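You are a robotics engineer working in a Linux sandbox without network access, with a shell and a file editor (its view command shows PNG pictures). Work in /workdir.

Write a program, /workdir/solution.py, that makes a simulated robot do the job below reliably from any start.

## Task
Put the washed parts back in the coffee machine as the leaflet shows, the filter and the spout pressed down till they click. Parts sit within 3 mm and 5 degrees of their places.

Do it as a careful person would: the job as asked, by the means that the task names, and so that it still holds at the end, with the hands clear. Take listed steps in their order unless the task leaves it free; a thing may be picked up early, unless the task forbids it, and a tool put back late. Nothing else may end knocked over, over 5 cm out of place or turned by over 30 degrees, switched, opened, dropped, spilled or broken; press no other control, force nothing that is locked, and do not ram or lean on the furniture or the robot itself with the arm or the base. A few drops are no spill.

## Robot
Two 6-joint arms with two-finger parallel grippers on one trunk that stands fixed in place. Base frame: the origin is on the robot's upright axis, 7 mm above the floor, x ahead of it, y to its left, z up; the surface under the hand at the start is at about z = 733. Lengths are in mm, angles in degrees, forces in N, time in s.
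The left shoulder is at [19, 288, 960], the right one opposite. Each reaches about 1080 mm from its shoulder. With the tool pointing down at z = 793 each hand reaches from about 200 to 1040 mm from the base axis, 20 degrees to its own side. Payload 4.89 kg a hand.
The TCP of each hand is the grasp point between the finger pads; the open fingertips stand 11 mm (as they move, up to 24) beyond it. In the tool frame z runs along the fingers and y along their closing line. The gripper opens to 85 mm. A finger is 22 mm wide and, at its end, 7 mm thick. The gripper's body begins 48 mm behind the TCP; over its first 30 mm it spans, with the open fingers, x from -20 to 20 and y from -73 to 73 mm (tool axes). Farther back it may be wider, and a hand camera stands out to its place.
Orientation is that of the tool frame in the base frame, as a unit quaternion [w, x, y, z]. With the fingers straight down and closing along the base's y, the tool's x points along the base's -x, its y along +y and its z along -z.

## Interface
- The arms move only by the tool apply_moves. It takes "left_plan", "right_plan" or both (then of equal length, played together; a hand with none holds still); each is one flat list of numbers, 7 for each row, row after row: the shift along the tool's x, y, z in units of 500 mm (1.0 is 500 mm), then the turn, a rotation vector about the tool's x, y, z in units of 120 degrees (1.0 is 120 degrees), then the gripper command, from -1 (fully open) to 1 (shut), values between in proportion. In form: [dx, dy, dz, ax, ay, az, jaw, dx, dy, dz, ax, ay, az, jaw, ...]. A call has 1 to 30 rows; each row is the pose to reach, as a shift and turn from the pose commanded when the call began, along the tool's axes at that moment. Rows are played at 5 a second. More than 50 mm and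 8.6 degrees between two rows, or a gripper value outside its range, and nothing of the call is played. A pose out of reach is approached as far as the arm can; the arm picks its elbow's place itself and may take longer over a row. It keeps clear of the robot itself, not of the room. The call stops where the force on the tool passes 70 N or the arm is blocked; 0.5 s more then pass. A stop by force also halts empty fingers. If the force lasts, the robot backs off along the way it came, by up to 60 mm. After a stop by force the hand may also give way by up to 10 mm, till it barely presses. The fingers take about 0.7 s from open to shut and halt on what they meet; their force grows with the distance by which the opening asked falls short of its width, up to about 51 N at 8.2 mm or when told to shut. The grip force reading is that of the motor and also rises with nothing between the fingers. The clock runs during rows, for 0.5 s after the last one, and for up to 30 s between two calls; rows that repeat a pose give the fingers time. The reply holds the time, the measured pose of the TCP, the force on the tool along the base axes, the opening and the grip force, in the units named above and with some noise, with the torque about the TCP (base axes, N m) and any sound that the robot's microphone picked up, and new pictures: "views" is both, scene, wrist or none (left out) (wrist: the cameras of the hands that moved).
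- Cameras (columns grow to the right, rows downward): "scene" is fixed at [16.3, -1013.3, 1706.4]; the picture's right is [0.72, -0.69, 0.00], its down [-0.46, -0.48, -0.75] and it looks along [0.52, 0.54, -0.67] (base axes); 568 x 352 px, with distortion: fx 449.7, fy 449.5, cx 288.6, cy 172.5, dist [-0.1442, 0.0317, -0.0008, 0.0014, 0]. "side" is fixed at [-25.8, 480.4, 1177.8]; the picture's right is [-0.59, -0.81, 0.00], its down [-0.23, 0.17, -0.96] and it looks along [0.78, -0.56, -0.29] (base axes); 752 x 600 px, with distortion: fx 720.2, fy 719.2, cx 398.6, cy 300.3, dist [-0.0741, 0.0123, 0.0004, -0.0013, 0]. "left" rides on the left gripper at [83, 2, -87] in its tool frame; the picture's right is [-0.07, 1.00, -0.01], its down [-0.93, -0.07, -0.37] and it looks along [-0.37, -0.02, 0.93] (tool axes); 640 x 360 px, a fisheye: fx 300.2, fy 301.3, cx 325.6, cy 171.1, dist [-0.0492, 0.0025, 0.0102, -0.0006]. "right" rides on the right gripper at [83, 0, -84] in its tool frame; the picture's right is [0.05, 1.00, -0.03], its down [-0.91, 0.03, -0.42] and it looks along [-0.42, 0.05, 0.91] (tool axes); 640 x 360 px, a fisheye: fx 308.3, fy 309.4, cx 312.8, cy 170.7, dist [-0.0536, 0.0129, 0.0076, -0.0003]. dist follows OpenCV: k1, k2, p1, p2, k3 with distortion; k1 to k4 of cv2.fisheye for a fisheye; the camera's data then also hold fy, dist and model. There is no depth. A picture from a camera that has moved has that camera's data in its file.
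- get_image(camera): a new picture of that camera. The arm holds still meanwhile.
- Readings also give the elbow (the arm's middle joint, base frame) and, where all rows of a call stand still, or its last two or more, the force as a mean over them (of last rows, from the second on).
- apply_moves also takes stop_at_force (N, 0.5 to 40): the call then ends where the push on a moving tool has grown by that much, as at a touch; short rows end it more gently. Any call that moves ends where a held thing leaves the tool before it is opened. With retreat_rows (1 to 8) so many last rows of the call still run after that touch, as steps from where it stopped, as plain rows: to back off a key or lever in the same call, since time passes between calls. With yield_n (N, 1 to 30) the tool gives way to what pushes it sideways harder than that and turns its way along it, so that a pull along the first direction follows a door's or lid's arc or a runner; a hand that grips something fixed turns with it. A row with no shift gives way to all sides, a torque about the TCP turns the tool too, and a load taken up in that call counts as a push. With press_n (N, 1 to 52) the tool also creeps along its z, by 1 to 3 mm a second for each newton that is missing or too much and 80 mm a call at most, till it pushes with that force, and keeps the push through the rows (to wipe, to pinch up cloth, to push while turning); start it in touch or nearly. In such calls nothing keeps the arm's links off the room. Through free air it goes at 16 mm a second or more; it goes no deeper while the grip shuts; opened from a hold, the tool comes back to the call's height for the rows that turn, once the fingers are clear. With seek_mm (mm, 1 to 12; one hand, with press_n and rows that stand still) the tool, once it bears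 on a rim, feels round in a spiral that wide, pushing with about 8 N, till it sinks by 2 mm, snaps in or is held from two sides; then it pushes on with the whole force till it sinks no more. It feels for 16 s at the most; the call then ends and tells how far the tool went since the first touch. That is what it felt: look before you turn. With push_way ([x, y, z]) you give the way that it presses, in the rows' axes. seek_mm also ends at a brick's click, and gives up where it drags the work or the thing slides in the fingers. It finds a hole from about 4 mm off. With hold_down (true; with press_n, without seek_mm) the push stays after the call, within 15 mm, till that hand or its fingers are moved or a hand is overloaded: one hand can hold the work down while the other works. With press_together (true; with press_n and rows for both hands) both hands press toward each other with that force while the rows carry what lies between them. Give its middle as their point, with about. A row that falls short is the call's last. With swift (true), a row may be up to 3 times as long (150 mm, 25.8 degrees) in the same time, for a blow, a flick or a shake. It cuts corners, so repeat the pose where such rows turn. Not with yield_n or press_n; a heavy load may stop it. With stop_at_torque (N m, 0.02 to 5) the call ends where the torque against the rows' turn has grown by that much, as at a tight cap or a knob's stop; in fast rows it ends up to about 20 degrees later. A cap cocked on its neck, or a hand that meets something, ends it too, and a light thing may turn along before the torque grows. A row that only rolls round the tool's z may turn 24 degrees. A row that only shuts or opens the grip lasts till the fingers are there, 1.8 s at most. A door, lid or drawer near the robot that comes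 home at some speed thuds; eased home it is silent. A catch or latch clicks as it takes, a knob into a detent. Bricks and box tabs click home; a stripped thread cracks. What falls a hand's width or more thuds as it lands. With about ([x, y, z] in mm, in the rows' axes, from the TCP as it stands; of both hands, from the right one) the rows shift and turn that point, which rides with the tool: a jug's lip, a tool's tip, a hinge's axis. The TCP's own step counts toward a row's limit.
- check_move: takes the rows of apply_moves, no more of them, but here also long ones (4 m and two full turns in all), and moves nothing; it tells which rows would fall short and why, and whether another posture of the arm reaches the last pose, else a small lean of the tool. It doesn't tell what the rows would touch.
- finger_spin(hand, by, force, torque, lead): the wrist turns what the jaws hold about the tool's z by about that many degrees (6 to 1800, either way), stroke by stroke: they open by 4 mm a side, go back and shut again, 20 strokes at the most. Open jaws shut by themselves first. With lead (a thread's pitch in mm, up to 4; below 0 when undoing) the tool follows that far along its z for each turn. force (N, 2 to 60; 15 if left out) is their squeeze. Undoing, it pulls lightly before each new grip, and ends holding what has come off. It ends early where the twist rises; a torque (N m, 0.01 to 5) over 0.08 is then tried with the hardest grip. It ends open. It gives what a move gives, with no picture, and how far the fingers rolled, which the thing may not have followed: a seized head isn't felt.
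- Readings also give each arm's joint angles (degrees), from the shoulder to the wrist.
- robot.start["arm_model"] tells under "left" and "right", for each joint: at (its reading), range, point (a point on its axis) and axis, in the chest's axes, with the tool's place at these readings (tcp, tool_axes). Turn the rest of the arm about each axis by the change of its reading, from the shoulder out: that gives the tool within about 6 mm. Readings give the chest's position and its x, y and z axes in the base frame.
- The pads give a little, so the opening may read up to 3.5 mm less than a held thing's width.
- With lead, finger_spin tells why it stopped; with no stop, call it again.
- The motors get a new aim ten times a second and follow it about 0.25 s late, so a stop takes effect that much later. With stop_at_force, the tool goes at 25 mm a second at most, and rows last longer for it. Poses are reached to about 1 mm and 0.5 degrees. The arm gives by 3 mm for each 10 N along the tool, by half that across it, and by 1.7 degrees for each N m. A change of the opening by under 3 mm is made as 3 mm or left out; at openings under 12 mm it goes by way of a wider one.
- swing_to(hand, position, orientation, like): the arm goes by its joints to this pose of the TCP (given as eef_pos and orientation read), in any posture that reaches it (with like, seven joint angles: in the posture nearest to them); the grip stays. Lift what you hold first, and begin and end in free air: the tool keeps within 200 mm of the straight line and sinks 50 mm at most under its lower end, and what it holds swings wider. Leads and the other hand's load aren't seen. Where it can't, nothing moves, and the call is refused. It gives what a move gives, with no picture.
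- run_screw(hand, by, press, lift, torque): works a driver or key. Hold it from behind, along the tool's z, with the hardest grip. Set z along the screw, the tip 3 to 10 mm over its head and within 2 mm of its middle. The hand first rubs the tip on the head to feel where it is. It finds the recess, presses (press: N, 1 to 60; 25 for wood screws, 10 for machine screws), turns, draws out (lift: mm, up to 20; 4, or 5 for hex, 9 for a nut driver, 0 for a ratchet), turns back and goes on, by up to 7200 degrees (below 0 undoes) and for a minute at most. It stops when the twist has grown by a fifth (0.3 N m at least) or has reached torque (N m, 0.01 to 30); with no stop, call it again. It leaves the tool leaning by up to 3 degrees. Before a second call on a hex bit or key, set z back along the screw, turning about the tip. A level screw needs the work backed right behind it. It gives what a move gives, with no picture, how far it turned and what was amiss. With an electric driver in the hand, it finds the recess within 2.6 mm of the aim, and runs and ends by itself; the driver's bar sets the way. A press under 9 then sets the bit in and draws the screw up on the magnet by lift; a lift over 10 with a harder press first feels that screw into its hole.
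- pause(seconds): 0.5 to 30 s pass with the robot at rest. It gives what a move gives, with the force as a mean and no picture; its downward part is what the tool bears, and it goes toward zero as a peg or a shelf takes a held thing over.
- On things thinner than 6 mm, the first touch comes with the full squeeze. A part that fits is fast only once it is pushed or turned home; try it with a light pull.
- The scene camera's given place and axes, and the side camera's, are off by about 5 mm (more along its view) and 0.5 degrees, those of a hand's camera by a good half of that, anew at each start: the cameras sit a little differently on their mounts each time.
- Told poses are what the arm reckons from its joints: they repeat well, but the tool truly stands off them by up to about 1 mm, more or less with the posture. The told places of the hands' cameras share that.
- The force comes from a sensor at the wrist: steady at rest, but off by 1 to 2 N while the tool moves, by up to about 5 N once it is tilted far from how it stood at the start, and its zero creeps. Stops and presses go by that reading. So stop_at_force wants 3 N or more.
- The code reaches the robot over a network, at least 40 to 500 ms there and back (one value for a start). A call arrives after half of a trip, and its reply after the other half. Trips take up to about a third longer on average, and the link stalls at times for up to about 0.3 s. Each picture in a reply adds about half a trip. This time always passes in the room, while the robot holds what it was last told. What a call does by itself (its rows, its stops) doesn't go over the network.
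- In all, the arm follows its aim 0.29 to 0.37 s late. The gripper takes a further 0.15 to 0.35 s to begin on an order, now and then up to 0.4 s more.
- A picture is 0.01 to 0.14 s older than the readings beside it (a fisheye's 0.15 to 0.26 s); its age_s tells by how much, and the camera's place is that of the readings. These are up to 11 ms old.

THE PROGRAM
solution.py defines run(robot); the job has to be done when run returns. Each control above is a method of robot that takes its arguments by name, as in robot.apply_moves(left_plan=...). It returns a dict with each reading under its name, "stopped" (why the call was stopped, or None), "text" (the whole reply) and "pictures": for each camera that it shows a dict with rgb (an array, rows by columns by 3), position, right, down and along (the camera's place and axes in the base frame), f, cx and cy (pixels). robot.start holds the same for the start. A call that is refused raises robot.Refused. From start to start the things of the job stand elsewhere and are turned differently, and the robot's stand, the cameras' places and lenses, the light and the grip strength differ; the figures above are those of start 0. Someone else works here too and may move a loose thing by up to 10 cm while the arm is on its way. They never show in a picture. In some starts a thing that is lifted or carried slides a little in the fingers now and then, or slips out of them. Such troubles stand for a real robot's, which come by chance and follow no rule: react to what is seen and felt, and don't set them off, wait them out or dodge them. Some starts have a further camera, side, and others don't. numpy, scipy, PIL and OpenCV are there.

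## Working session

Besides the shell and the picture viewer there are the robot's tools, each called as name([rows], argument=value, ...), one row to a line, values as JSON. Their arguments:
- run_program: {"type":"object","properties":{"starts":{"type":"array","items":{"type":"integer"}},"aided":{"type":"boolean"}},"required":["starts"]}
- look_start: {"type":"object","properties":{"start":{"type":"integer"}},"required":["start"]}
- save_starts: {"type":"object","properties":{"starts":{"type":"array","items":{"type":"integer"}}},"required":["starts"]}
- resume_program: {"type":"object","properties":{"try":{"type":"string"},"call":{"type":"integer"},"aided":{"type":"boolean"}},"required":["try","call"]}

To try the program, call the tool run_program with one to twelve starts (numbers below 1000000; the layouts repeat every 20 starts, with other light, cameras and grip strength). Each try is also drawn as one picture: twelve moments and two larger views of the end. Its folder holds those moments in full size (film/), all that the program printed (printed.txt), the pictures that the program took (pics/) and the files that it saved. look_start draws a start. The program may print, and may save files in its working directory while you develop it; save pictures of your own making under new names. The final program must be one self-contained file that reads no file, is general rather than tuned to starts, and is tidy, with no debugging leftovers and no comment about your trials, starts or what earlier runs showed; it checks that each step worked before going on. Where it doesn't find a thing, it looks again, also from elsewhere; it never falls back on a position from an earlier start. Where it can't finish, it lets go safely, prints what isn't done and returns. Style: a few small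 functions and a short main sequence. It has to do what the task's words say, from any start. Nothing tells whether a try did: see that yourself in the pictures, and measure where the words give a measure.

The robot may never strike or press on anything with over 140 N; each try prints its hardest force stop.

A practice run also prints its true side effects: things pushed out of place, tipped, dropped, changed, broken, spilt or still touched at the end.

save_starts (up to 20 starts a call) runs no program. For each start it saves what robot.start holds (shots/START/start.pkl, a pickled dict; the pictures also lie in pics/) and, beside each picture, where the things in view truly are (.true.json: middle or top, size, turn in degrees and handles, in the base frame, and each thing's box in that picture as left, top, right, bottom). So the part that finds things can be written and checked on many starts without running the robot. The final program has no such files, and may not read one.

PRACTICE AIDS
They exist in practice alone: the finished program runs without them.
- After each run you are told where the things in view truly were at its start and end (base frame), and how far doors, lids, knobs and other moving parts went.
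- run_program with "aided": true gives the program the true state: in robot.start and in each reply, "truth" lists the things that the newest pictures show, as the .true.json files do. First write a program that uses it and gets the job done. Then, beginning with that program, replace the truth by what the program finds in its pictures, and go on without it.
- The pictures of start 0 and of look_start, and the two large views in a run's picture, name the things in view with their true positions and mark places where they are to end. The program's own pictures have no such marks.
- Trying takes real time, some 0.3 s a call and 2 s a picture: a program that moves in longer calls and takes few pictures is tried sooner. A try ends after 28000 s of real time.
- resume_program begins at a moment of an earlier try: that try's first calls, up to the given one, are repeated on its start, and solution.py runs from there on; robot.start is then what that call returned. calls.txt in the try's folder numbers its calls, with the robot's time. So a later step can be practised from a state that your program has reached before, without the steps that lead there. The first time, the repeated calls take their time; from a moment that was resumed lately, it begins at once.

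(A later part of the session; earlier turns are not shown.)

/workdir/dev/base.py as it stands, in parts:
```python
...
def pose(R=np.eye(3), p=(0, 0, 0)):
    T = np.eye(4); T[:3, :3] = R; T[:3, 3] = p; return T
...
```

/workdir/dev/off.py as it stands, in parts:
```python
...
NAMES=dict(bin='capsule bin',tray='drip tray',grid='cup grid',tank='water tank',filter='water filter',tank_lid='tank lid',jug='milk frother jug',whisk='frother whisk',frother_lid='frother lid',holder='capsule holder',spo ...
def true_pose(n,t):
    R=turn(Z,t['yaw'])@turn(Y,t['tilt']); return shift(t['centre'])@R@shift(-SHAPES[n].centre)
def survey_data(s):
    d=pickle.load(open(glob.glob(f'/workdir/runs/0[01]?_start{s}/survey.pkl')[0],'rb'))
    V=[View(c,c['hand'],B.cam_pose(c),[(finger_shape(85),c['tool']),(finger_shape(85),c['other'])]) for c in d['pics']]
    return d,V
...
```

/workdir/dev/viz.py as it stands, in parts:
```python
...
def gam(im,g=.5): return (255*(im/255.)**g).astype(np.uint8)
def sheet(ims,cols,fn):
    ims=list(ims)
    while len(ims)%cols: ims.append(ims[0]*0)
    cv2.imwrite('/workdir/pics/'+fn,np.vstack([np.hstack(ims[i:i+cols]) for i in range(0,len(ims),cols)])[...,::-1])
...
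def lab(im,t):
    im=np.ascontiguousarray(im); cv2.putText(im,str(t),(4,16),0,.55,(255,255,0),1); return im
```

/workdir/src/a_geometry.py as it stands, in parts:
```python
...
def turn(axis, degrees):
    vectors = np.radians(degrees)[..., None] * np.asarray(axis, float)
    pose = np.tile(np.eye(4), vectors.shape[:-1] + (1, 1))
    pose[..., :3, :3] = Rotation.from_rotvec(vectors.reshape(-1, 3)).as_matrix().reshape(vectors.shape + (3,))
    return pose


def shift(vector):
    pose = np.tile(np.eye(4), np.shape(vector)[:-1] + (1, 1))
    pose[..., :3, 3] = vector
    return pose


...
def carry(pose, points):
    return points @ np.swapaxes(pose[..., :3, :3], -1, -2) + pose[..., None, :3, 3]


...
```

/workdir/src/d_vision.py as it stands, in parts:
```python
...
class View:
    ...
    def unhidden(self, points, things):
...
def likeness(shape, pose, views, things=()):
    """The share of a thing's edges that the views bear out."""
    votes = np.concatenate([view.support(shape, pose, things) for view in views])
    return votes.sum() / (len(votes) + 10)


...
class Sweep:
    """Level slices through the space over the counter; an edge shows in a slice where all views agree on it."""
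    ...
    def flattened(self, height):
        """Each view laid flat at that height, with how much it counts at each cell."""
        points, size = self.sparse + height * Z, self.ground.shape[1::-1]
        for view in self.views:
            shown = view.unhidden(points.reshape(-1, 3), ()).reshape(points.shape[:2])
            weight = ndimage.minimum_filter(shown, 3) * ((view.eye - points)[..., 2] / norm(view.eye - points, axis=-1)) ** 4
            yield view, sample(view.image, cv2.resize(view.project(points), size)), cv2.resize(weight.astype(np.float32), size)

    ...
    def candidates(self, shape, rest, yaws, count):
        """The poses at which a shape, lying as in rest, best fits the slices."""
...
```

```bash
cd /workdir && cat src/c_kinematics.py src/d_vision.py
```

```text
# ---------------------------------------------------------------- the robot's body

SHOULDER = np.array([60, 420, 960])
UPPER_ARM, FOREARM, WRIST_SIDE, WRIST_AHEAD, HAND_LENGTH = 425, 392, 134, 100, 242
JOINT_RANGE = np.array([(-120, 120), (-60, 108), (9, 155), (-60, 265), (14, 166), (-171, 171)])
POINTING_DOWN = np.diag([-1., 1, -1, 1])


def mirrored(hand, pose):
    mirror = np.diag([1, SIDE[hand], 1, 1])
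    return mirror @ pose @ mirror


def arm_frames(hand, joints):
    """The poses of shoulder, elbow, the wrist's three corners and the tool."""
    q = np.moveaxis(joints, -1, 0)
    frames = [shift(SHOULDER) @ turn(Z, -q[0])]
    for link in (turn(Y, q[1]) @ shift(UPPER_ARM * Z), turn(Y, q[2]) @ shift(FOREARM * Z),
                 turn(Y, -q[3]) @ shift(-WRIST_SIDE * Y), shift(WRIST_AHEAD * X),
                 turn(X, q[4] - 90) @ turn(Z, q[5]) @ shift(-HAND_LENGTH * Z) @ POINTING_DOWN):
        frames.append(frames[-1] @ link)
    return mirrored(hand, np.array(frames))


def joint_angles(hand, tool):
    """The joint angles that reach a tool pose; nan where none do."""
    pose = mirrored(hand, tool @ POINTING_DOWN)
    x, y, z = np.moveaxis(pose[..., :3, 3] + HAND_LENGTH * pose[..., :3, 2] - SHOULDER, -1, 0)
    with np.errstate(invalid='ignore'):
        bearing = np.arctan2(y, x) + np.arcsin(WRIST_SIDE / np.hypot(x, y))
        wrist = turn(Z, -np.degrees(np.nan_to_num(bearing))) @ pose
        pitch = np.arctan2(wrist[..., 0, 2], wrist[..., 2, 2])
        out = np.sqrt(x * x + y * y - WRIST_SIDE ** 2) - WRIST_AHEAD * np.cos(pitch)
        up = z + WRIST_AHEAD * np.sin(pitch)
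        elbow = np.arccos((out ** 2 + up ** 2 - UPPER_ARM ** 2 - FOREARM ** 2) / (2 * UPPER_ARM * FOREARM))
        lift = np.arctan2(out, up) - np.arctan2(FOREARM * np.sin(elbow), UPPER_ARM + FOREARM * np.cos(elbow))
        return np.degrees(np.stack([-bearing, lift, elbow, lift + elbow - pitch, np.arccos(wrist[..., 1, 2]),
                                    np.arctan2(wrist[..., 1, 0], wrist[..., 1, 1])], -1))


def joint_margin(joints):
    return np.nan_to_num(np.minimum(joints - JOINT_RANGE[:, 0], JOINT_RANGE[:, 1] - joints).min(-1), nan=-1)


def fingertip(opening):
    """How far the fingertips stand beyond the TCP."""
    return np.sqrt(57.5 ** 2 - (opening / 2 - 5.7) ** 2) - 33


@lru_cache
def finger_shape(opening):
    """What the fingers hide in a picture."""
    half, tip = opening / 2, fingertip(opening)
    blocks = (12.5, -.5, 14, -38, 1.5), (21, -1, 19, -70, -35), (16, 0, 33, -70, -37)
    return Shape(box(22, 75, (-110, -46), DARK), disc(42, (-330, -100), DARK),
                 *(box(x, (side * (half + inner), side * (half + outer)), (tip + back, tip + front), DARK)
                   for side in (-1, 1) for x, inner, outer, back, front in blocks))


@lru_cache
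def hand_balls(opening):
    """Balls (x, y, z, radius) that fill the hand."""
    half, tip = opening / 2, fingertip(opening)
    finger = [(x, half + 3, tip - 3, 3.2) for x in (-8.5, 0, 8.5)]
    finger += [(x, half + 6, tip - z, 6) for x in (-5, 5) for z in (9, 18, 27, 36)]
    finger += [(x, half + 9, tip - 46, 10) for x in (-10, 10)] + [(x, half / 2 + 11, -50, 11) for x in (-10, 10)]
    finger += [(0, half + 20, tip - 51, 14), (0, half / 2 + 37, -55, 15), (0, 57, -78, 17), (0, 14, -67, 21),
               (0, 30, -88, 22), (-44, 8, -96, 18), (-44, 8, -110, 18), (16, 16, -118, 22), (-16, 16, -118, 22)]
    body = [(0, 0, -z, 42) for z in range(140, 300, 30)] + [(80, 0, -100, 28), (52, 0, -118, 14)]
    return np.vstack([finger, np.multiply(finger, [1, -1, 1, 1]), body])


def arm_balls(hand, joints, balls):
    """Middles and radii of balls that fill the arm, and of the given ones that ride with the tool."""
    frames = arm_frames(hand, joints)
    corners = frames[..., None, :3, 3]
    middles, radii = [carry(frames[-1], balls[:, :3])], [balls[:, 3]]
    for k, (first, count, radius) in enumerate(((.4, 4, 75), (.15, 8, 48), (.4, 3, 46), (.3, 2, 42))):
        middles.append(corners[k] + np.linspace(first, 1, count)[:, None] * (corners[k + 1] - corners[k]))
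        radii.append(np.full(count, radius))
    return np.concatenate(middles, -2), np.concatenate(radii)


# ---------------------------------------------------------------- seeing

ON_COUNTER = (30, 30, .01, .01, .01, 30)


def sample(image, pixels, kind=cv2.INTER_LINEAR):
    return cv2.remap(image, pixels.astype(np.float32), None, kind)


def edge_energy(image):
    """Per pixel: the strength of the colour gradient, and its direction as a doubled angle."""
    gx, gy = (cv2.Sobel(image, -1, *order, scale=.125) for order in ((1, 0), (0, 1)))
    xx, xy, yy = (cv2.transform(v, np.ones((1, 3))) for v in (gx * gx, gx * gy, gy * gy))
    return cv2.merge([xx + yy, xx - yy, 2 * xy])


class View:
    """A hand camera's picture, with the camera's pose and the shapes of the hands at that moment."""

    def __init__(self, picture, hand, pose, hands):
        self.picture, self.hand, self.pose, self.hands = picture, hand, pose, hands
        self.image = picture['rgb'].astype(np.float32)
        self.noise = 6 * np.percentile(edge_energy(self.image)[20:220, 100:-100, 0], 30) + 1

    @property
    def eye(self):
        return self.pose[:3, 3]

    def project(self, points):
        lens, local = self.picture, (points - self.eye) @ self.pose[:3, :3]
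        off_axis = np.hypot(local[..., 0], local[..., 1]) + 1e-9
        angle = np.arctan2(off_axis, local[..., 2])
        scale = angle * np.polyval([*lens['dist'][::-1], 1], np.minimum(angle, 1.4) ** 2) / off_axis
        return local[..., :2] * scale[..., None] * [lens['f'], lens['fy']] + [lens['cx'], lens['cy']]

    def framed(self, pixels):
        half = np.array(self.image.shape[1::-1]) / 2
        return (abs(pixels - half)[..., 1] < half[1] - 6) & (norm(pixels - half, axis=-1) < half[0] - 25)

    def unhidden(self, points, things):
        rays, shown = points - self.eye, self.framed(self.project(points))
        for shape, pose in [*self.hands, *things]:
            eye, local = inv(pose)[:3] @ self.pose[:, 3], rays @ pose[:3, :3]
            near = shown & (norm(np.cross(shape.centre - eye, unit(local)), axis=1) < shape.radius)
            if near.any():
                shown[near] = shape.cast(eye, local[near])[0] > 1 - 1.5 / norm(rays[near], axis=1)
        return shown

    def outline(self, shape, pose, things):
        """A thing's edge points that show here: in the room, in the picture, and their normals in the picture."""
        points, along = shape.edges(inv(pose)[:3] @ self.pose[:, 3])
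        shown = self.unhidden(carry(pose, points), things)
        points, further = carry(pose, points[shown]), carry(pose, (points + .1 * along)[shown])
        pixels = self.project(points)
        return points, pixels, unit(self.project(further) - pixels)[:, ::-1] * [1, -1]

    def match(self, shape, pose, things, reach):
        """For each edge point: how its moving shifts it across its edge, the way to the seen edge, and a weight."""
        points, pixels, normals = self.outline(shape, pose, things)
        if not len(points):
            return points, points, np.zeros(0), np.zeros(0)
        steps = np.arange(-reach - 1.5, reach + 1.6, .5)
        across = pixels[:, None] + steps[:, None] * normals[:, None]
        profile = sum(sample(self.image, across + normals[:, None, ::-1] * [k, -k], cv2.INTER_CUBIC)
                      for k in (-2, -1, 0, 1, 2))
        slope, steps = norm(profile[:, 4:] - profile[:, :-4], axis=-1) / 10, steps[3:-3]
        before, here, after = slope[:, :-2], slope[:, 1:-1], slope[:, 2:]
        merit = (here >= np.maximum(before, after)) * np.sqrt(here) * np.exp(-.85 * (steps / reach) ** 2)
        best = np.arange(len(points)), merit.argmax(1)
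        fine = (after - before)[best] / (4 * abs(2 * here - before - after)[best] + 1e-6)
        weights = (merit[best] > 0) * here[best] ** 2 / (here[best] ** 2 + self.noise + 20)
        pull = np.stack([((self.project(points + .1 * axis) - pixels) * normals).sum(1) * 10 for axis in (X, Y, Z)], 1)
        return points, pull, steps[best[1]] + np.clip(fine, -.5, .5), weights

    def support(self, shape, pose, things):
        """For each edge point, from -1 to 1: does the picture have an edge there that runs the same way?"""
        points, pixels, normals = self.outline(shape, pose, things)
        if not len(points):
            return np.zeros(0)
        tangents = normals[:, ::-1] * [1, -1]
        line = pixels[:, None] + np.arange(-2, 3)[:, None] * tangents[:, None]
        across, along = ((sample(self.image, line + way[:, None]) - sample(self.image, line - way[:, None])) / 2
                         for way in (normals, tangents))
        step, clutter = (across.mean(1) ** 2).sum(1), (along ** 2).sum(2).mean(1)
        return step / (step + 2 * clutter + .5 * self.noise)


def levers(frame, points, pull):
    """How small shifts and turns of a frame move its points across their edges."""
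    pull = pull @ frame[:3, :3]
    return np.hstack([pull, np.radians(np.cross(carry(inv(frame), points), pull))])


def robust_step(matrix, offsets, weights, reach, sofar, spread):
    """The least-squares step that ignores stray edges and keeps the whole change within about spread."""
    step, prior = np.zeros(len(sofar)), 2 / np.square(spread)
    for scale in reach * np.array([1, .6, .4, .3, .25, .25]):
        weighted = matrix.T * weights / (1 + ((matrix @ step - offsets) / scale) ** 2) ** 2
        step = np.linalg.solve(weighted @ matrix + np.diag(prior), weighted @ offsets - prior * sofar)
    return step


def fit(shape, pose, views, things=(), spread=ON_COUNTER, frame=None, reaches=(6, 4, 3, 2, 2)):
    """Move a pose till the shape's edges lie on those in the views; spread is its freedom in the frame's axes."""
    frame = shift(carry(pose, shape.centre)[0]) if frame is None else frame
    local, change = inv(frame) @ pose, np.zeros(6)
    for reach in reaches:
        points, pull, offsets, weights = map(np.concatenate, zip(*(v.match(shape, pose, things, reach) for v in views)))
        change += robust_step(levers(frame @ shift(change[:3]), points, pull), offsets, weights, reach, change, spread)
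        pose = frame @ twist(change) @ local
    return pose


def likeness(shape, pose, views, things=()):
    """The share of a thing's edges that the views bear out."""
    votes = np.concatenate([view.support(shape, pose, things) for view in views])
    return votes.sum() / (len(votes) + 10)


def calibrate(machine, views):
    """Fit the machine's pose together with how each camera truly sits on its hand, and correct the views."""
    first, told, change = machine, [view.pose for view in views], np.zeros(18)
    spread = np.r_[30, 30, 30, .01, .01, 30, np.tile([2, 2, 2, .25, .25, .25], 2)]
    for reach in (10, 8, 8, 6, 6, 4, 4, 3, 2, 2):
        rows = []
        for view in views:
            points, pull, offsets, weights = view.match(SHAPES['machine'], machine, (), reach)
            cameras = [-levers(view.pose, points, pull) * (hand == view.hand) for hand in SIDE]
            rows.append((np.hstack([levers(machine, points, pull), *cameras]), offsets, weights))
        change += robust_step(*map(np.concatenate, zip(*rows)), reach, change, spread)
        machine, errors = first @ twist(change[:6]), dict(zip(SIDE, twist(change[6:].reshape(2, 6))))
        for view, pose in zip(views, told):
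            view.pose = pose @ errors[view.hand]
    return machine, errors


class Sweep:
    """Level slices through the space over the counter; an edge shows in a slice where all views agree on it."""
    CELL = 2.5

    def __init__(self, views, frame, half_size):
        self.views, self.frame, self.slices = views, frame, {}
        x, y = np.meshgrid(*(np.arange(-half, half, self.CELL) for half in half_size))
        self.ground = carry(frame, np.stack([x, y, 0 * x], -1)).astype(np.float32)
        self.sparse = cv2.resize(self.ground, None, fx=.25, fy=.25)

    def flattened(self, height):
        """Each view laid flat at that height, with how much it counts at each cell."""
        points, size = self.sparse + height * Z, self.ground.shape[1::-1]
        for view in self.views:
            shown = view.unhidden(points.reshape(-1, 3), ()).reshape(points.shape[:2])
            weight = ndimage.minimum_filter(shown, 3) * ((view.eye - points)[..., 2] / norm(view.eye - points, axis=-1)) ** 4
            yield view, sample(view.image, cv2.resize(view.project(points), size)), cv2.resize(weight.astype(np.float32), size)

    def edges(self, height):
        if height not in self.slices:
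            total, count = 0, .5
            for view, image, weight in self.flattened(height):
                energy = cv2.GaussianBlur(edge_energy(image), None, .8)
                total, count = total + energy[..., 1:] * (weight / (energy[..., 0] + view.noise))[..., None], count + weight
            self.slices[height] = np.pad(np.moveaxis(total, -1, 0) / count, ((0, 0), (120, 120), (120, 120))).astype(np.float32)
        return self.slices[height]

    def candidates(self, shape, rest, yaws, count):
        """The poses at which a shape, lying as in rest, best fits the slices."""
        points, along = shape.edges(inv(rest)[:3] @ [1, 2, 3000, 1])
        level = np.flatnonzero(abs(along @ rest[2, :3]) < .3)
        level = level[np.linspace(0, len(level) - 1, 70).astype(int)]
        rows, columns = self.ground.shape[:2]
        scores = np.zeros((len(yaws), rows, columns), np.float32)
        for score, pose in zip(scores, turn(Z, yaws) @ rest):
            for (x, y, z), (dx, dy, _) in zip(carry(pose, points[level]), (along[level] @ pose[:3, :3].T).tolist()):
                row, column = round(y / self.CELL) + 120, round(x / self.CELL) + 120
                cosine, sine = self.edges(4 * round(z / 4))[:, row:row + rows, column:column + columns]
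                score += cv2.addWeighted(cosine, dy * dy - dx * dx, sine, -2 * dx * dy, 0)
        peaks = np.argwhere((scores == ndimage.maximum_filter(scores, (5, 9, 9), mode='wrap')) & (scores > .4 * scores.max()))
        peaks = peaks[np.argsort(-scores[tuple(peaks.T)])[:count]]
        return [shift(self.ground[row, column] - self.frame[:3, 3]) @ self.frame @ turn(Z, yaws[k]) @ rest
                for k, row, column in peaks]
```

```bash
cd /workdir && cat dev/off.py dev/d1.py dev/viz.py dev/base.py dev/e5.py dev/stub.py
```

```text
"""offline helpers: load src as a module, survey data as Views, truth as poses"""
import glob,pickle,sys,time
exec(''.join(open(f).read() for f in sorted(glob.glob('/workdir/src/*.py'))))
import base as B
from viz import sheet,lab,gam
NAMES=dict(bin='capsule bin',tray='drip tray',grid='cup grid',tank='water tank',filter='water filter',tank_lid='tank lid',jug='milk frother jug',whisk='frother whisk',frother_lid='frother lid',holder='capsule holder',spout='coffee spout',machine='coffee machine')
def true_pose(n,t):
    R=turn(Z,t['yaw'])@turn(Y,t['tilt']); return shift(t['centre'])@R@shift(-SHAPES[n].centre)
def survey_data(s):
    d=pickle.load(open(glob.glob(f'/workdir/runs/0[01]?_start{s}/survey.pkl')[0],'rb'))
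    V=[View(c,c['hand'],B.cam_pose(c),[(finger_shape(85),c['tool']),(finger_shape(85),c['other'])]) for c in d['pics']]
    return d,V
def yaw_of(T): return np.degrees(np.arctan2(T[1,0],T[0,0]))
def draw(v,items,size=360,pad=14,things=()):
    uv=[v.outline(s,T,things)[1] for s,T in items]; u2=v.project(carry(items[0][1],items[0][0].points)).clip(0,[640,360])
    m=(u2.min(0)+u2.max(0))/2; k=size/(np.ptp(u2,axis=0).max()+2*pad)
    im=cv2.warpAffine(gam(v.picture['rgb']),np.c_[np.eye(2)*k,size/2-m*k],(size,size),flags=cv2.INTER_CUBIC)
    for u,col in zip(uv,[(0,255,0),(255,0,0),(255,255,0),(0,255,255)]*9):
        for p in (u-m)*k+size/2: cv2.circle(im,tuple(int(round(x*16)) for x in np.clip(p,-999,9999)),9,col,-1,cv2.LINE_AA,4)
    return im
np.set_printoptions(precision=2,suppress=True,linewidth=200)
from off import *
cv2.setNumThreads(1)
for s in map(int,sys.argv[1:]):
    d,V=survey_data(s); t0=time.time(); m=d['red']; F=turn(Z,np.degrees(np.arctan2(m[1],m[0])))
    sw=Sweep(V,shift([m[0],m[1],740])@F,(260,260)); S=SHAPES['machine']
    c=[fit(S,T,V[2::2],spread=(30,30,30,.01,.01,30),reaches=(10,6,4)) for T in sw.candidates(S,shift([0,-67,0]),np.arange(0,360,4),2)]
    l=[likeness(S,T,V) for T in c]; M,err=calibrate(c[np.argmax(l)],V); tr=true_pose('machine',d['truth']['coffee machine'])
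    L=d['truth'].get('coffee machine leaflet')
    print(s,np.array(l),round(likeness(S,M,V),2),M[:3,3].round(),round(yaw_of(M)),untwist(inv(tr)@M)[[0,1,2,5]],untwist(err['left'])[:3],untwist(err['right'])[:3],round(time.time()-t0),L and (carry(inv(F),np.array(L['centre']))[0,:2].round(),round(L['yaw']-yaw_of(F))),flush=True)
    pickle.dump((M,err),open(f'cal_{s}.pkl','wb'))
from base import *
def gam(im,g=.5): return (255*(im/255.)**g).astype(np.uint8)
def sheet(ims,cols,fn):
    ims=list(ims)
    while len(ims)%cols: ims.append(ims[0]*0)
    cv2.imwrite('/workdir/pics/'+fn,np.vstack([np.hstack(ims[i:i+cols]) for i in range(0,len(ims),cols)])[...,::-1])
def tri(obs):
    A=np.zeros((3,3));b=np.zeros(3)
    for c,uv in obs:
        v=ray(c,uv);M=np.eye(3)-np.outer(v,v);A+=M;b+=M@c['position']
    return np.linalg.solve(A,b)
def lab(im,t):
    im=np.ascontiguousarray(im); cv2.putText(im,str(t),(4,16),0,.55,(255,255,0),1); return im
import numpy as np, cv2, pickle, os, sys, time
from scipy.spatial.transform import Rotation as Rot

def rot(axis, deg):
    a = np.eye(3)['xyz'.index(axis)] if isinstance(axis, str) else np.asarray(axis, float) / np.linalg.norm(axis)
    return Rot.from_rotvec(a * np.radians(deg)).as_matrix()
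def pose(R=np.eye(3), p=(0, 0, 0)):
    T = np.eye(4); T[:3, :3] = R; T[:3, 3] = p; return T
inv = np.linalg.inv
DOWN = np.diag([-1., 1, -1])
SIGN = {'left': 1, 'right': -1}

def ik(hand, T, chest=(0, 0, 960)):
    s = SIGN[hand]
    M = np.diag([1., s, 1])
    R = M @ T[:3, :3] @ DOWN @ M
    p = M @ (T[:3, 3] - chest) - [60, 420, 0]
    w = p + 242 * R[:, 2]
    r = np.hypot(w[0], w[1])
    if r < 140: return None
    az = np.arctan2(w[1], w[0]) + np.arcsin(134 / r)
    R1 = rot('z', -np.degrees(az)) @ R
    b = np.arcsin(-R1[1, 2]); a = np.arctan2(R1[0, 2], R1[2, 2]); c = np.arctan2(R1[1, 0], R1[1, 1])
    u = np.sqrt(r * r - 134 ** 2) - 100 * np.cos(a); v = w[2] + 100 * np.sin(a)
    ce = (u * u + v * v - 425 ** 2 - 392 ** 2) / (2 * 425 * 392)
    if abs(ce) > 1: return None
    e = np.arccos(ce)
    sh = np.arctan2(u, v) - np.arctan2(392 * np.sin(e), 425 + 392 * np.cos(e))
    return np.degrees([-az, sh, 0, e, sh + e - a, b + np.pi / 2, c])

def read_pose(r, hand):
    w, x, y, z = r[hand + '_orientation']
    return pose(Rot.from_quat([x, y, z, w]).as_matrix(), r[hand + '_eef_pos'])

def project(c, P):
    Q = (np.asarray(P, float) - c['position']) @ np.array([c['right'], c['down'], c['along']]).T
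    d = c['dist']
    if c['model'] == 'fisheye':
        r = np.hypot(Q[..., 0], Q[..., 1]) + 1e-9
        t = np.arctan2(r, Q[..., 2]); t2 = t * t
        k = t * (1 + t2 * (d[0] + t2 * (d[1] + t2 * (d[2] + t2 * d[3])))) / r
        return np.stack([c['cx'] + c['f'] * k * Q[..., 0], c['cy'] + c['fy'] * k * Q[..., 1]], -1)
    x = Q[..., 0] / Q[..., 2]; y = Q[..., 1] / Q[..., 2]; r2 = x * x + y * y
    k = 1 + r2 * (d[0] + r2 * (d[1] + r2 * d[4]))
    return np.stack([c['cx'] + c['f'] * (x * k + 2 * d[2] * x * y + d[3] * (r2 + 2 * x * x)),
                     c['cy'] + c['fy'] * (y * k + d[2] * (r2 + 2 * y * y) + 2 * d[3] * x * y)], -1)

def ray(c, uv):
    uv = np.asarray(uv, float); d = c['dist']
    x = (uv[..., 0] - c['cx']) / c['f']; y = (uv[..., 1] - c['cy']) / c['fy']
    if c['model'] == 'fisheye':
        td = np.hypot(x, y) + 1e-9; t = td.copy()
        for _ in range(12):
            t2 = t * t; t = td / (1 + t2 * (d[0] + t2 * (d[1] + t2 * (d[2] + t2 * d[3]))))
        v = np.stack([x / td * np.sin(t), y / td * np.sin(t), np.cos(t)], -1)
    else:
        K = np.array([[c['f'], 0, c['cx']], [0, c['fy'], c['cy']], [0, 0, 1]])
        n = cv2.undistortPoints(uv.reshape(-1, 1, 2), K, np.array(d, float)).reshape(uv.shape)
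        v = np.concatenate([n, np.ones(n.shape[:-1] + (1,))], -1); v /= np.linalg.norm(v, axis=-1, keepdims=True)
    return v @ np.array([c['right'], c['down'], c['along']])

def on_plane(c, uv, z):
    v = ray(c, uv); p = np.asarray(c['position'], float)
    return p + v * ((z - p[2]) / v[..., 2])[..., None]

def cam_pose(c):
    return pose(Rot.from_matrix(np.array([c['right'], c['down'], c['along']]).T).as_matrix(), c['position'])

class Arm:
    def __init__(s, robot, hand):
        s.robot, s.hand = robot, hand
        s.r = robot.start
        s.T = read_pose(s.r, hand); s.jaw = -1 if s.r[hand + '_grip_width'] > 84 else 1
        pic = s.r['pictures'].get(hand) or robot.get_image(camera=hand)['pictures'][hand]
        s.cam = inv(s.T) @ cam_pose(pic)
    def rows(s, Ts, step, turn):
        out = []; A = s.T
        for B in Ts:
            rv = Rot.from_matrix(A[:3, :3].T @ B[:3, :3]).as_rotvec()
            n = max(1, int(np.ceil(max(np.linalg.norm(B[:3, 3] - A[:3, 3]) / step, np.degrees(np.linalg.norm(rv)) / turn))))
            for i in range(1, n + 1):
                out.append(pose(A[:3, :3] @ Rot.from_rotvec(rv * i / n).as_matrix(), A[:3, 3] + (B[:3, 3] - A[:3, 3]) * i / n))
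            A = B
        return out
    def go(s, *Ts, step=45, turn=8, jaw=None, **kw):
        if jaw is not None: s.jaw = jaw
        rows = s.rows(Ts, step, turn)
        while rows:
            part, rows = rows[:30], rows[30:]
            plan = []
            for B in part:
                D = inv(s.T) @ B
                plan += list(D[:3, 3] / 500) + list(np.degrees(Rot.from_matrix(D[:3, :3]).as_rotvec()) / 120) + [s.jaw]
            k = dict(kw)
            if rows: k.pop('views', None)
            s.r = s.robot.apply_moves(**{s.hand + '_plan': [float(v) for v in plan]}, **k)
            s.T = part[-1]
            M = read_pose(s.r, s.hand)
            if s.r['stopped']:
                print('STOP', s.r['stopped']); s.T = M; break
        return s.r
    def view(s, eye, target, up):
        z = np.subtract(target, eye).astype(float); z /= np.linalg.norm(z)
        x = np.cross(z, up); x /= np.linalg.norm(x)
        return pose(np.array([x, np.cross(z, x), z]).T, eye) @ inv(s.cam)

def fk(hand, q, chest=(0, 0, 960)):
    M = np.diag([1., SIGN[hand], 1])
    R = rot('z', -q[0]) @ rot('y', q[1]); p = np.array([60, 420., 0]) + R[:, 2] * 425
    R = R @ rot('y', q[3]); p = p + R[:, 2] * 392
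    R = R @ rot('y', -q[4]); p = p + R @ [100, -134, 0]
    R = R @ rot('x', q[5] - 90) @ rot('z', q[6]); p = p - 242 * R[:, 2]
    return pose(M @ R @ M @ DOWN, M @ p + chest)
def okq(q):
    return q is not None and q[3] > 12 and abs(q[6]) < 172 and 15 < q[5] < 165 and -60 < q[4] < 270
def jgo(a, T, **kw):
    q0, q1 = ik(a.hand, a.T), ik(a.hand, T)
    n = int(np.ceil(np.abs(q1 - q0).max() / 6)) + 1
    return a.go(*[fk(a.hand, q0 + (q1 - q0) * i / n) for i in range(1, n + 1)], T, **kw)
def up(T, dz):
    return pose(T[:3, :3], T[:3, 3] + [0, 0, dz])
def truth(s):
    import json, glob
    return {t['name']: t for f in glob.glob(f'/workdir/shots/{s}/pics/*.true.json') for t in json.load(open(f))['things']}
def sph(az, el):
    return rot('z', az) @ rot('y', -el)[:, 0]
def best_view(a, eye, tgt, check=lambda T: True):
    V = a.view(eye, tgt, [.3, .1, .9]) @ a.cam
    c = []
    for roll in range(0, 360, 10):
        T = V @ pose(rot('z', roll)) @ pose(rot('x', -8)) @ inv(a.cam); q = ik(a.hand, T)
        if okq(q) and check(T): c.append((-T[2, 3] - .5 * (T[2, 3] - 150 * T[2, 2]) + .1 * abs(q[6]), roll, T))
    return min(c)[2] if c else None
import sys,pickle; sys.path.insert(0,'/workdir/dev')
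import base as B
def aim(hand, mount, eye, target, roll):
    eyes = eye + np.arange(0, 400, 25)[:, None] * unit((SHOULDER * [1, SIDE[hand], 1] - eye) * [1, 1, 0])
    along = unit(target - eyes); right = unit(np.cross(along, X + .01))
    cams = shift(eyes); cams[:, :3, :3] = np.stack([right, np.cross(along, right), along], -1)
    tools = cams[:, None] @ turn(Z, np.arange(0, 360, 10)) @ inv(mount)
    q = joint_angles(hand, tools)
    cost = np.where(joint_margin(q) > 5, np.arange(len(eyes))[:, None] * 15 + abs(q[..., 5] - roll), np.inf)
    return tools[np.unravel_index(cost.argmin(), cost.shape)]
def run(robot):
    A = {h: B.Arm(robot, h) for h in SIDE}; pics = []; th = {t['name']: t for t in robot.start['truth']}
    def shot(h, T):
        B.jgo(A[h], T); r = A[h].go(T, views='wrist')
        pics.append(dict(r['pictures'][h], hand=h, tool=B.read_pose(r, h), other=B.read_pose(r, OTHER[h])))
        th.update({t['name']: t for t in r['truth']})
        e = norm((pics[-1]['tool'] - T)[:3, 3])
        if e > 2: print('short', len(pics), e)
    park = {h: shift([480, 380 * s, 1100]) @ turn(Y, -20) @ POINTING_DOWN for h, s in SIDE.items()}
    for h in SIDE: shot(h, park[h])
    sc = robot.get_image(camera='scene')['pictures']['scene']
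    G = np.stack(np.meshgrid(np.arange(400, 1200, 5), np.arange(-900, 700, 5), [850], indexing='ij'), -1)[:, :, 0]
    tot = 0
    for c in pics + [sc]:
        im = c['rgb'].astype(np.float32) + 4; red = (im[..., 0] > 1.7 * im[..., 1]).astype(np.float32); uv = B.project(c, G).astype(np.float32)
        tot = tot + cv2.remap(red, uv[..., 0], uv[..., 1], cv2.INTER_LINEAR)
    m = G.reshape(-1, 3)[ndimage.gaussian_filter(tot ** 2, 7).argmax()]; print(m)
    F = turn(Z, np.degrees(np.arctan2(m[1], m[0])))[:3, :3]
    for h, s in SIDE.items():
        for eye, tg, roll in (((560, 420, 1150), (760, 380, 740), 0), ((540, 150, 1150), (740, 110, 740), 30), ((640, 130, 1050), (860, 20, 790), 30), ((780, 130, 1090), (780, 110, 740), 100), ((900, 220, 1090), (860, 130, 740), 165), ((880, 450, 1090), (850, 380, 740), 140), ((700, 330, 1120), (900, 280, 740), 10)):
            shot(h, aim(h, A[h].cam, F @ (np.array(eye) * [1, s, 1]), F @ (np.array(tg) * [1, s, 1]), roll))
        B.jgo(A[h], park[h])
    pickle.dump(dict(pics=pics, scene=sc, truth=th, red=m), open('survey.pkl', 'wb'))
import pickle,runpy,os
class R:
    class Refused(Exception): pass
    start=pickle.load(open('/workdir/shots/0/start.pkl','rb'))
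    def apply_moves(s,**k): return s.start
    get_image=pause=apply_moves
os.chdir('/tmp'); runpy.run_path('/workdir/solution.py')['run'](R())
```

```bash
cd /workdir/dev && cat > v5.py <<'E'
from off import *
s=int(sys.argv[1]); d,V=survey_data(s)
sheet([lab(cv2.resize(gam(v.picture['rgb'],.7),None,fx=.75,fy=.75,interpolation=cv2.INTER_AREA),i) for i,v in enumerate(V)],4,'sv.png')
for k,t in d['truth'].items(): print(k,{a:b for a,b in t.items() if a in('centre','size','yaw','tilt','top')})
E
OMP_NUM_THREADS=1 python3 v5.py 0
```

```text
capsule bin {'centre': [942.0, 127.0, 767.0], 'size': [55.0, 101.0, 68.0], 'yaw': -46.0, 'tilt': 0}
drip tray {'centre': [763.0, 252.0, 744.0], 'size': [58.0, 82.0, 22.0], 'yaw': -70.0, 'tilt': 0}
cup grid {'centre': [817.0, -532.0, 741.0], 'size': [58.0, 82.0, 15.0], 'yaw': 84.0, 'tilt': 0}
water tank {'centre': [828.0, -393.0, 796.0], 'size': [58.0, 118.0, 125.0], 'yaw': -56.0, 'tilt': 0}
tank lid {'centre': [657.0, -397.0, 741.0], 'size': [58.0, 118.0, 15.0], 'yaw': 66.0, 'tilt': 0}
milk frother jug {'centre': [684.0, 35.0, 773.0], 'size': [103.0, 70.0, 80.0], 'yaw': -7.0, 'tilt': 0}
frother whisk {'centre': [612.0, -113.0, 766.0], 'size': [33.0, 33.0, 66.0], 'yaw': -9.0, 'tilt': 0}
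frother lid {'centre': [704.0, -281.0, 748.0], 'size': [72.0, 72.0, 30.0], 'yaw': 121.0, 'tilt': 0}
capsule holder {'centre': [824.0, 107.0, 759.0], 'size': [38.0, 38.0, 52.0], 'yaw': 56.0, 'tilt': 0}
water filter {'centre': [631.0, -544.0, 750.0], 'size': [34.0, 34.0, 108.0], 'yaw': 121.0, 'tilt': 90}
coffee spout {'centre': [727.0, 128.0, 754.0], 'size': [36.0, 101.0, 42.0], 'yaw': 82.0, 'tilt': 0}
orange tin lid {'centre': [811.0, 391.0, 740.0], 'size': [52.0, 52.0, 14.0], 'yaw': -146.0, 'tilt': 0}
short divider {'centre': [921.0, 441.0, 757.0], 'size': [119.0, 5.0, 38.0], 'yaw': -84.0, 'tilt': 0}
blue tin lid {'centre': [775.0, 528.0, 740.0], 'size': [52.0, 52.0, 14.0], 'yaw': -94.0, 'tilt': 0}
caddy handle {'centre': [1001.0, 449.0, 793.0], 'size': [201.0, 19.0, 109.0], 'yaw': -84.0, 'tilt': 0}
coffee machine {'centre': [821.0, -105.0, 814.0], 'size': [277.0, 248.0, 162.0], 'yaw': -99.0, 'tilt': 0}
long divider {'centre': [961.0, 445.0, 757.0], 'size': [178.0, 5.0, 38.0], 'yaw': -84.0, 'tilt': 0}
coffee machine leaflet {'centre': [1069.0, -422.0, 866.0], 'size': [420.0, 193.0, 265.0], 'yaw': -85.0, 'tilt': 0}
```

View /workdir/pics/sv.png

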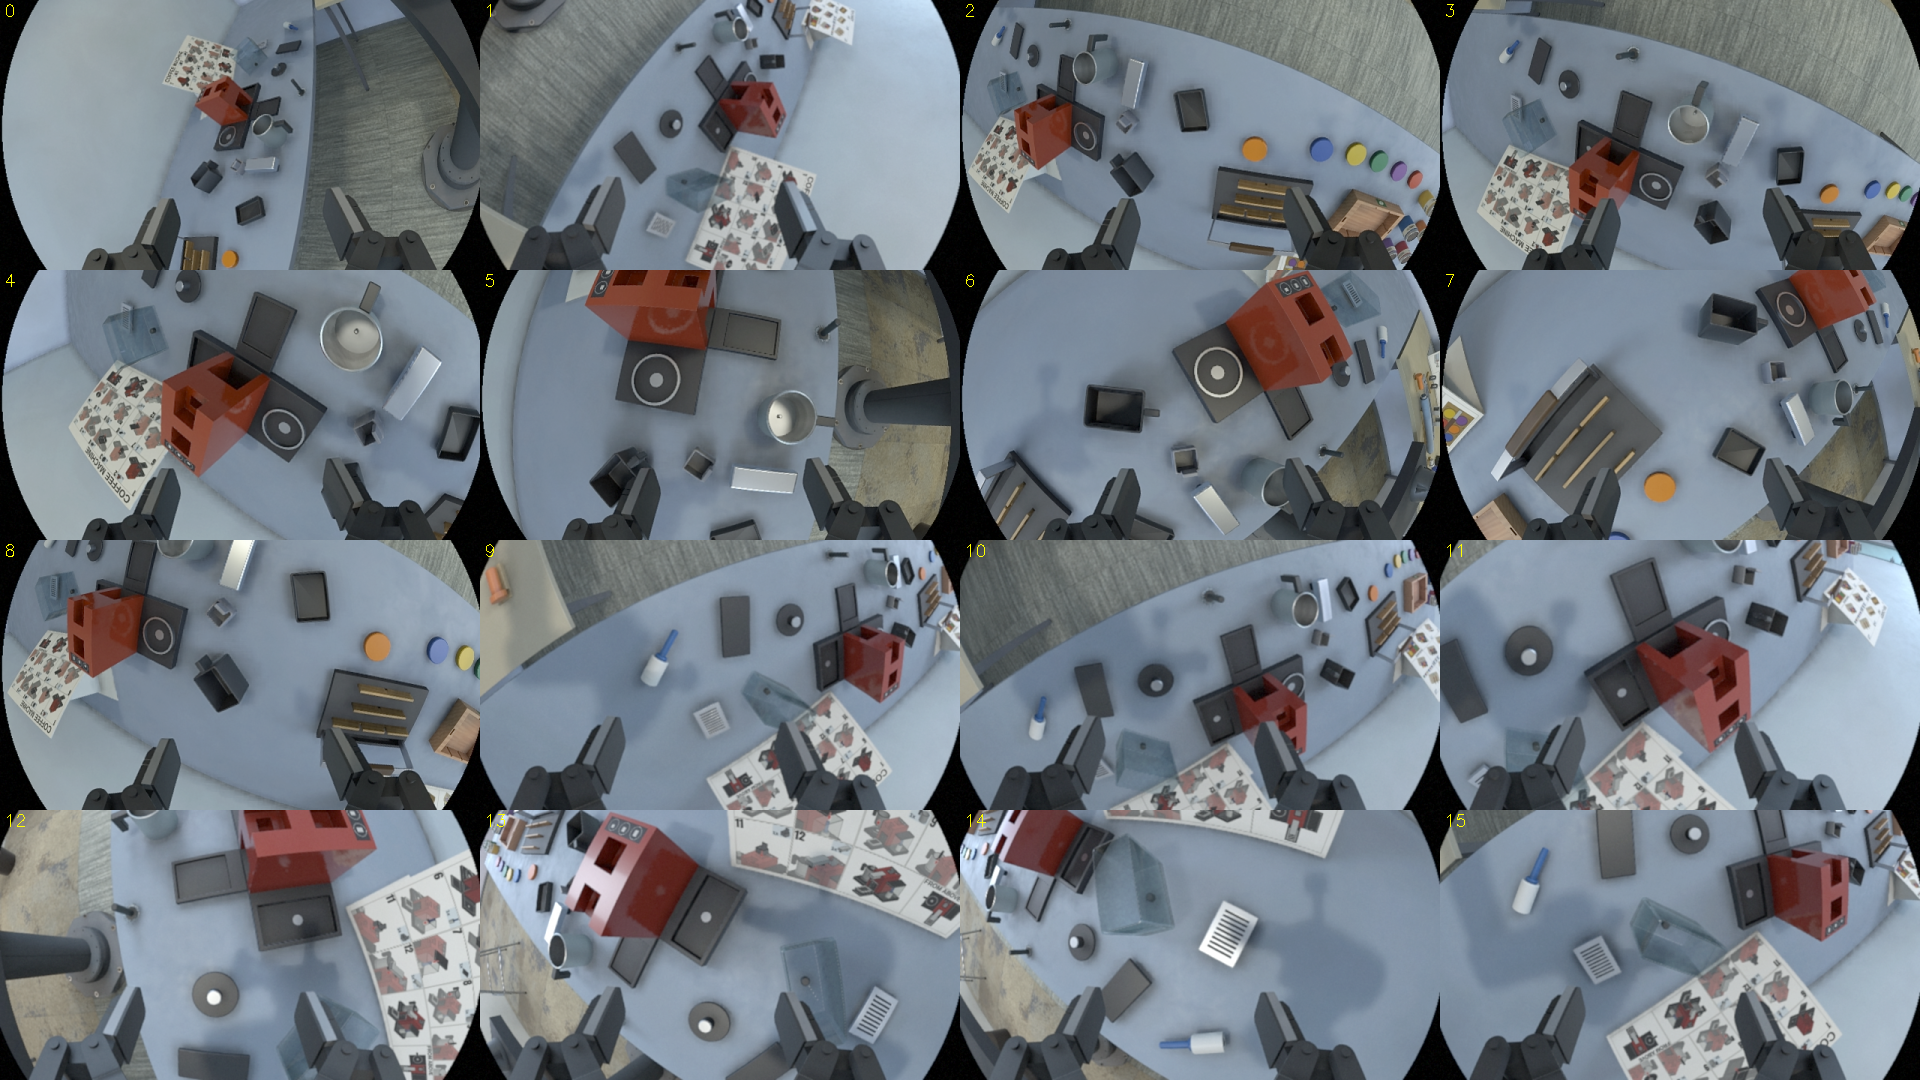

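View /workdir/start0/pics/000_scene.png

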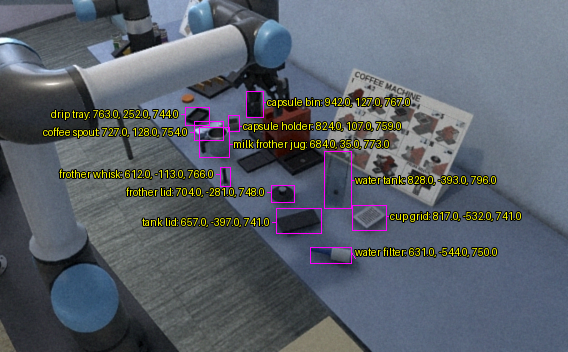

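```bash
cd /workdir/dev && cat >> off.py <<'E'
def calibrated(s):
    d,V=survey_data(s); M,err=pickle.load(open(f'/workdir/dev/cal_{s}.pkl','rb'))
    for v in V: v.pose=v.pose@err[v.hand]
    return d,V,M
E
cat > d2.py <<'E'
from off import *
cv2.setNumThreads(1)
SYM=dict(bin=360,tray=180,grid=180,tank=180,filter=360,tank_lid=180,jug=360,whisk=1,frother_lid=1,holder=360,spout=180)
REST={n:np.eye(4) for n in SYM}; REST['filter']=shift([-54,0,17])@turn(Y,90)
for s in map(int,sys.argv[1:]):
    d,V,M=calibrated(s); t0=time.time(); m=d['red']; F=turn(Z,np.degrees(np.arctan2(m[1],m[0])))
    sw=Sweep(V,F@shift([830,0,M[2,3]]),(340,640)); th=[(SHAPES['machine'],M)]; out=[]
    for n in SYM:
        S=SHAPES[n]; c=sw.candidates(S,REST[n],np.arange(0,SYM[n],6),6)
        f=[]
        for T in c:
            W=sorted(V,key=lambda v:norm(v.eye-T[:3,3])+1e4*(not v.unhidden(carry(T,S.centre),th)[0]))[:7]
            T=fit(S,T,W,th,reaches=(4,3,2)); f.append((likeness(S,T,W,th),T))
        tr=true_pose(n,d['truth'][NAMES[n]]); e=np.array([norm((carry(T,S.centre)-carry(tr,S.centre))[0,:2]) for l,T in f]); l=np.array([l for l,T in f])
        out.append(f"{n[:6]}:{(e<4).argmax() if (e<4).any() else 'X'} {l[e<4].max(initial=0)*100:.0f}/{l[e>=4].max(initial=0)*100:.0f}")
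    print(s,*out,round(time.time()-t0),flush=True)
E
export OMP_NUM_THREADS=1; python3 d2.py 0 1 2 3 4 5 6 7 8 9 > o1 2>&1 & python3 d2.py 10 11 12 13 14 15 16 17 18 19 > o2 2>&1; wait; cat o1 o2
```

```text
0 bin:0 75/71 tray:0 76/50 grid:0 68/48 tank:0 58/36 filter:0 67/50 tank_l:0 87/62 jug:0 78/65 whisk:0 60/31 frothe:0 86/54 holder:0 65/39 spout:0 60/54 11
1 bin:0 76/67 tray:1 72/58 grid:0 82/49 tank:0 63/32 filter:0 74/43 tank_l:0 84/63 jug:0 78/67 whisk:1 61/24 frothe:0 80/47 holder:0 64/39 spout:0 62/41 12
2 bin:0 69/62 tray:0 77/54 grid:0 80/47 tank:0 65/35 filter:0 65/42 tank_l:0 83/72 jug:0 76/68 whisk:0 66/29 frothe:0 79/45 holder:0 62/42 spout:0 59/54 12
3 bin:0 62/57 tray:0 69/52 grid:0 68/40 tank:0 61/39 filter:0 63/35 tank_l:0 85/54 jug:0 76/66 whisk:4 67/29 frothe:0 88/51 holder:0 68/41 spout:0 73/47 11
4 bin:0 66/61 tray:0 75/50 grid:0 74/41 tank:0 55/38 filter:0 75/51 tank_l:0 70/72 jug:0 75/64 whisk:0 56/30 frothe:0 80/47 holder:0 60/41 spout:0 64/52 11
5 bin:0 70/65 tray:0 73/50 grid:0 61/41 tank:0 61/30 filter:0 66/40 tank_l:0 84/58 jug:0 75/64 whisk:0 58/28 frothe:0 77/47 holder:0 65/32 spout:0 56/41 12
6 bin:0 72/63 tray:0 76/53 grid:0 78/44 tank:0 55/36 filter:0 66/42 tank_l:0 88/68 jug:0 75/66 whisk:0 65/30 frothe:0 89/48 holder:0 65/38 spout:0 68/56 12
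7 bin:0 67/63 tray:0 77/41 grid:0 61/45 tank:0 62/35 filter:0 72/43 tank_l:0 77/59 jug:0 69/56 whisk:1 57/30 frothe:0 86/51 holder:0 61/30 spout:0 61/54 12
8 bin:0 68/65 tray:0 71/52 grid:0 63/57 tank:0 53/28 filter:0 71/39 tank_l:0 73/53 jug:0 71/61 whisk:0 59/31 frothe:0 85/44 holder:0 61/34 spout:0 54/52 11
9 bin:0 74/66 tray:0 76/53 grid:0 73/43 tank:0 57/32 filter:0 71/44 tank_l:0 76/67 jug:0 69/56 whisk:1 60/31 frothe:0 76/48 holder:0 60/36 spout:0 69/49 12
10 bin:0 72/69 tray:0 76/50 grid:0 62/49 tank:0 65/28 filter:0 72/42 tank_l:0 87/64 jug:0 76/67 whisk:0 62/31 frothe:0 86/50 holder:0 67/30 spout:0 61/52 11
11 bin:0 73/66 tray:0 77/50 grid:0 59/46 tank:0 63/35 filter:0 71/41 tank_l:0 81/63 jug:0 73/62 whisk:0 61/27 frothe:0 81/49 holder:0 67/42 spout:0 66/50 11
12 bin:0 78/72 tray:0 77/53 grid:0 82/52 tank:0 63/30 filter:0 70/43 tank_l:0 86/62 jug:0 73/66 whisk:1 60/35 frothe:0 86/48 holder:0 66/35 spout:0 66/54 12
13 bin:0 66/60 tray:0 70/55 grid:0 64/47 tank:0 49/27 filter:0 71/55 tank_l:0 79/52 jug:0 71/62 whisk:0 56/31 frothe:0 74/47 holder:0 62/41 spout:0 65/48 12
14 bin:0 65/61 tray:0 74/50 grid:0 64/45 tank:1 61/32 filter:0 73/45 tank_l:0 86/70 jug:0 72/57 whisk:1 62/29 frothe:0 86/47 holder:0 65/41 spout:0 60/44 11
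15 bin:0 75/67 tray:1 79/60 grid:0 82/55 tank:0 64/33 filter:0 70/54 tank_l:0 88/61 jug:0 78/65 whisk:0 64/32 frothe:0 89/54 holder:0 60/46 spout:0 64/59 12
16 bin:0 69/64 tray:0 72/45 grid:0 72/37 tank:0 59/28 filter:0 71/37 tank_l:0 70/62 jug:0 70/59 whisk:0 54/27 frothe:0 64/41 holder:0 54/35 spout:0 55/48 11
17 bin:0 65/58 tray:0 70/43 grid:0 80/39 tank:0 44/29 filter:0 68/37 tank_l:0 79/55 jug:2 69/59 whisk:1 54/28 frothe:0 75/42 holder:0 59/35 spout:0 51/46 11
18 bin:0 66/59 tray:0 76/53 grid:0 76/36 tank:1 53/30 filter:0 62/33 tank_l:0 84/61 jug:0 72/59 whisk:0 62/28 frothe:0 84/50 holder:0 59/27 spout:0 61/40 11
19 bin:0 72/64 tray:0 72/51 grid:0 68/47 tank:0 62/31 filter:0 68/42 tank_l:0 82/60 jug:0 69/60 whisk:0 61/30 frothe:0 84/50 holder:0 63/31 spout:0 55/49 11
```

```bash
cd /workdir/dev
cat > d3.py <<'E'
from off import *
cv2.setNumThreads(1)
ims=[]
for s in map(int,sys.argv[1:]):
    d,V,M=calibrated(s); t0=time.time(); m=d['red']; F=turn(Z,np.degrees(np.arctan2(m[1],m[0])))
    sw=Sweep(V,F@shift([870,0,M[2,3]]),(380,700)); H=np.arange(0,280,8); sc=[]
    for h in H:
        tot=0;sq=0;cnt=0;c2=0
        for v,im,w in sw.flattened(h):
            w=np.sqrt(w); g=np.log(im.mean(2)+20); g=cv2.GaussianBlur(g,None,.8)-cv2.GaussianBlur(g,None,2.5); g=g/np.sqrt(cv2.GaussianBlur(g*g,None,3)+.015**2)*w
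            tot=tot+g;sq=sq+g*g;cnt=cnt+w;c2=c2+w*w
        sc.append(cv2.GaussianBlur((tot*tot-sq)/(cnt*cnt-c2+2),None,3))
        if h==0: mos=sum(im*w[...,None]**3 for v,im,w in sw.flattened(0))/(sum(w[...,None]**3 for v,im,w in sw.flattened(0))+1e-9)
    sc=np.array(sc); print(time.time()-t0); np.save(f'/tmp/sc{s}.npy',sc)
    col=cv2.applyColorMap((H[sc.argmax(0)]*.9).astype(np.uint8),cv2.COLORMAP_TURBO)[...,::-1]
    ims+=[np.rot90(x) for x in (gam(mos,.7),(np.clip(sc.max(0),0,1)[...,None]*[255,255,255]).astype(np.uint8),(col*(sc.max(0)>.25)[...,None]).astype(np.uint8))]
sheet(ims,3,'hm.png')
E
OMP_NUM_THREADS=1 python3 d3.py 0 6 14 16
```

```text
8.91372299194336
8.271241664886475
9.083303928375244
9.064411640167236
```

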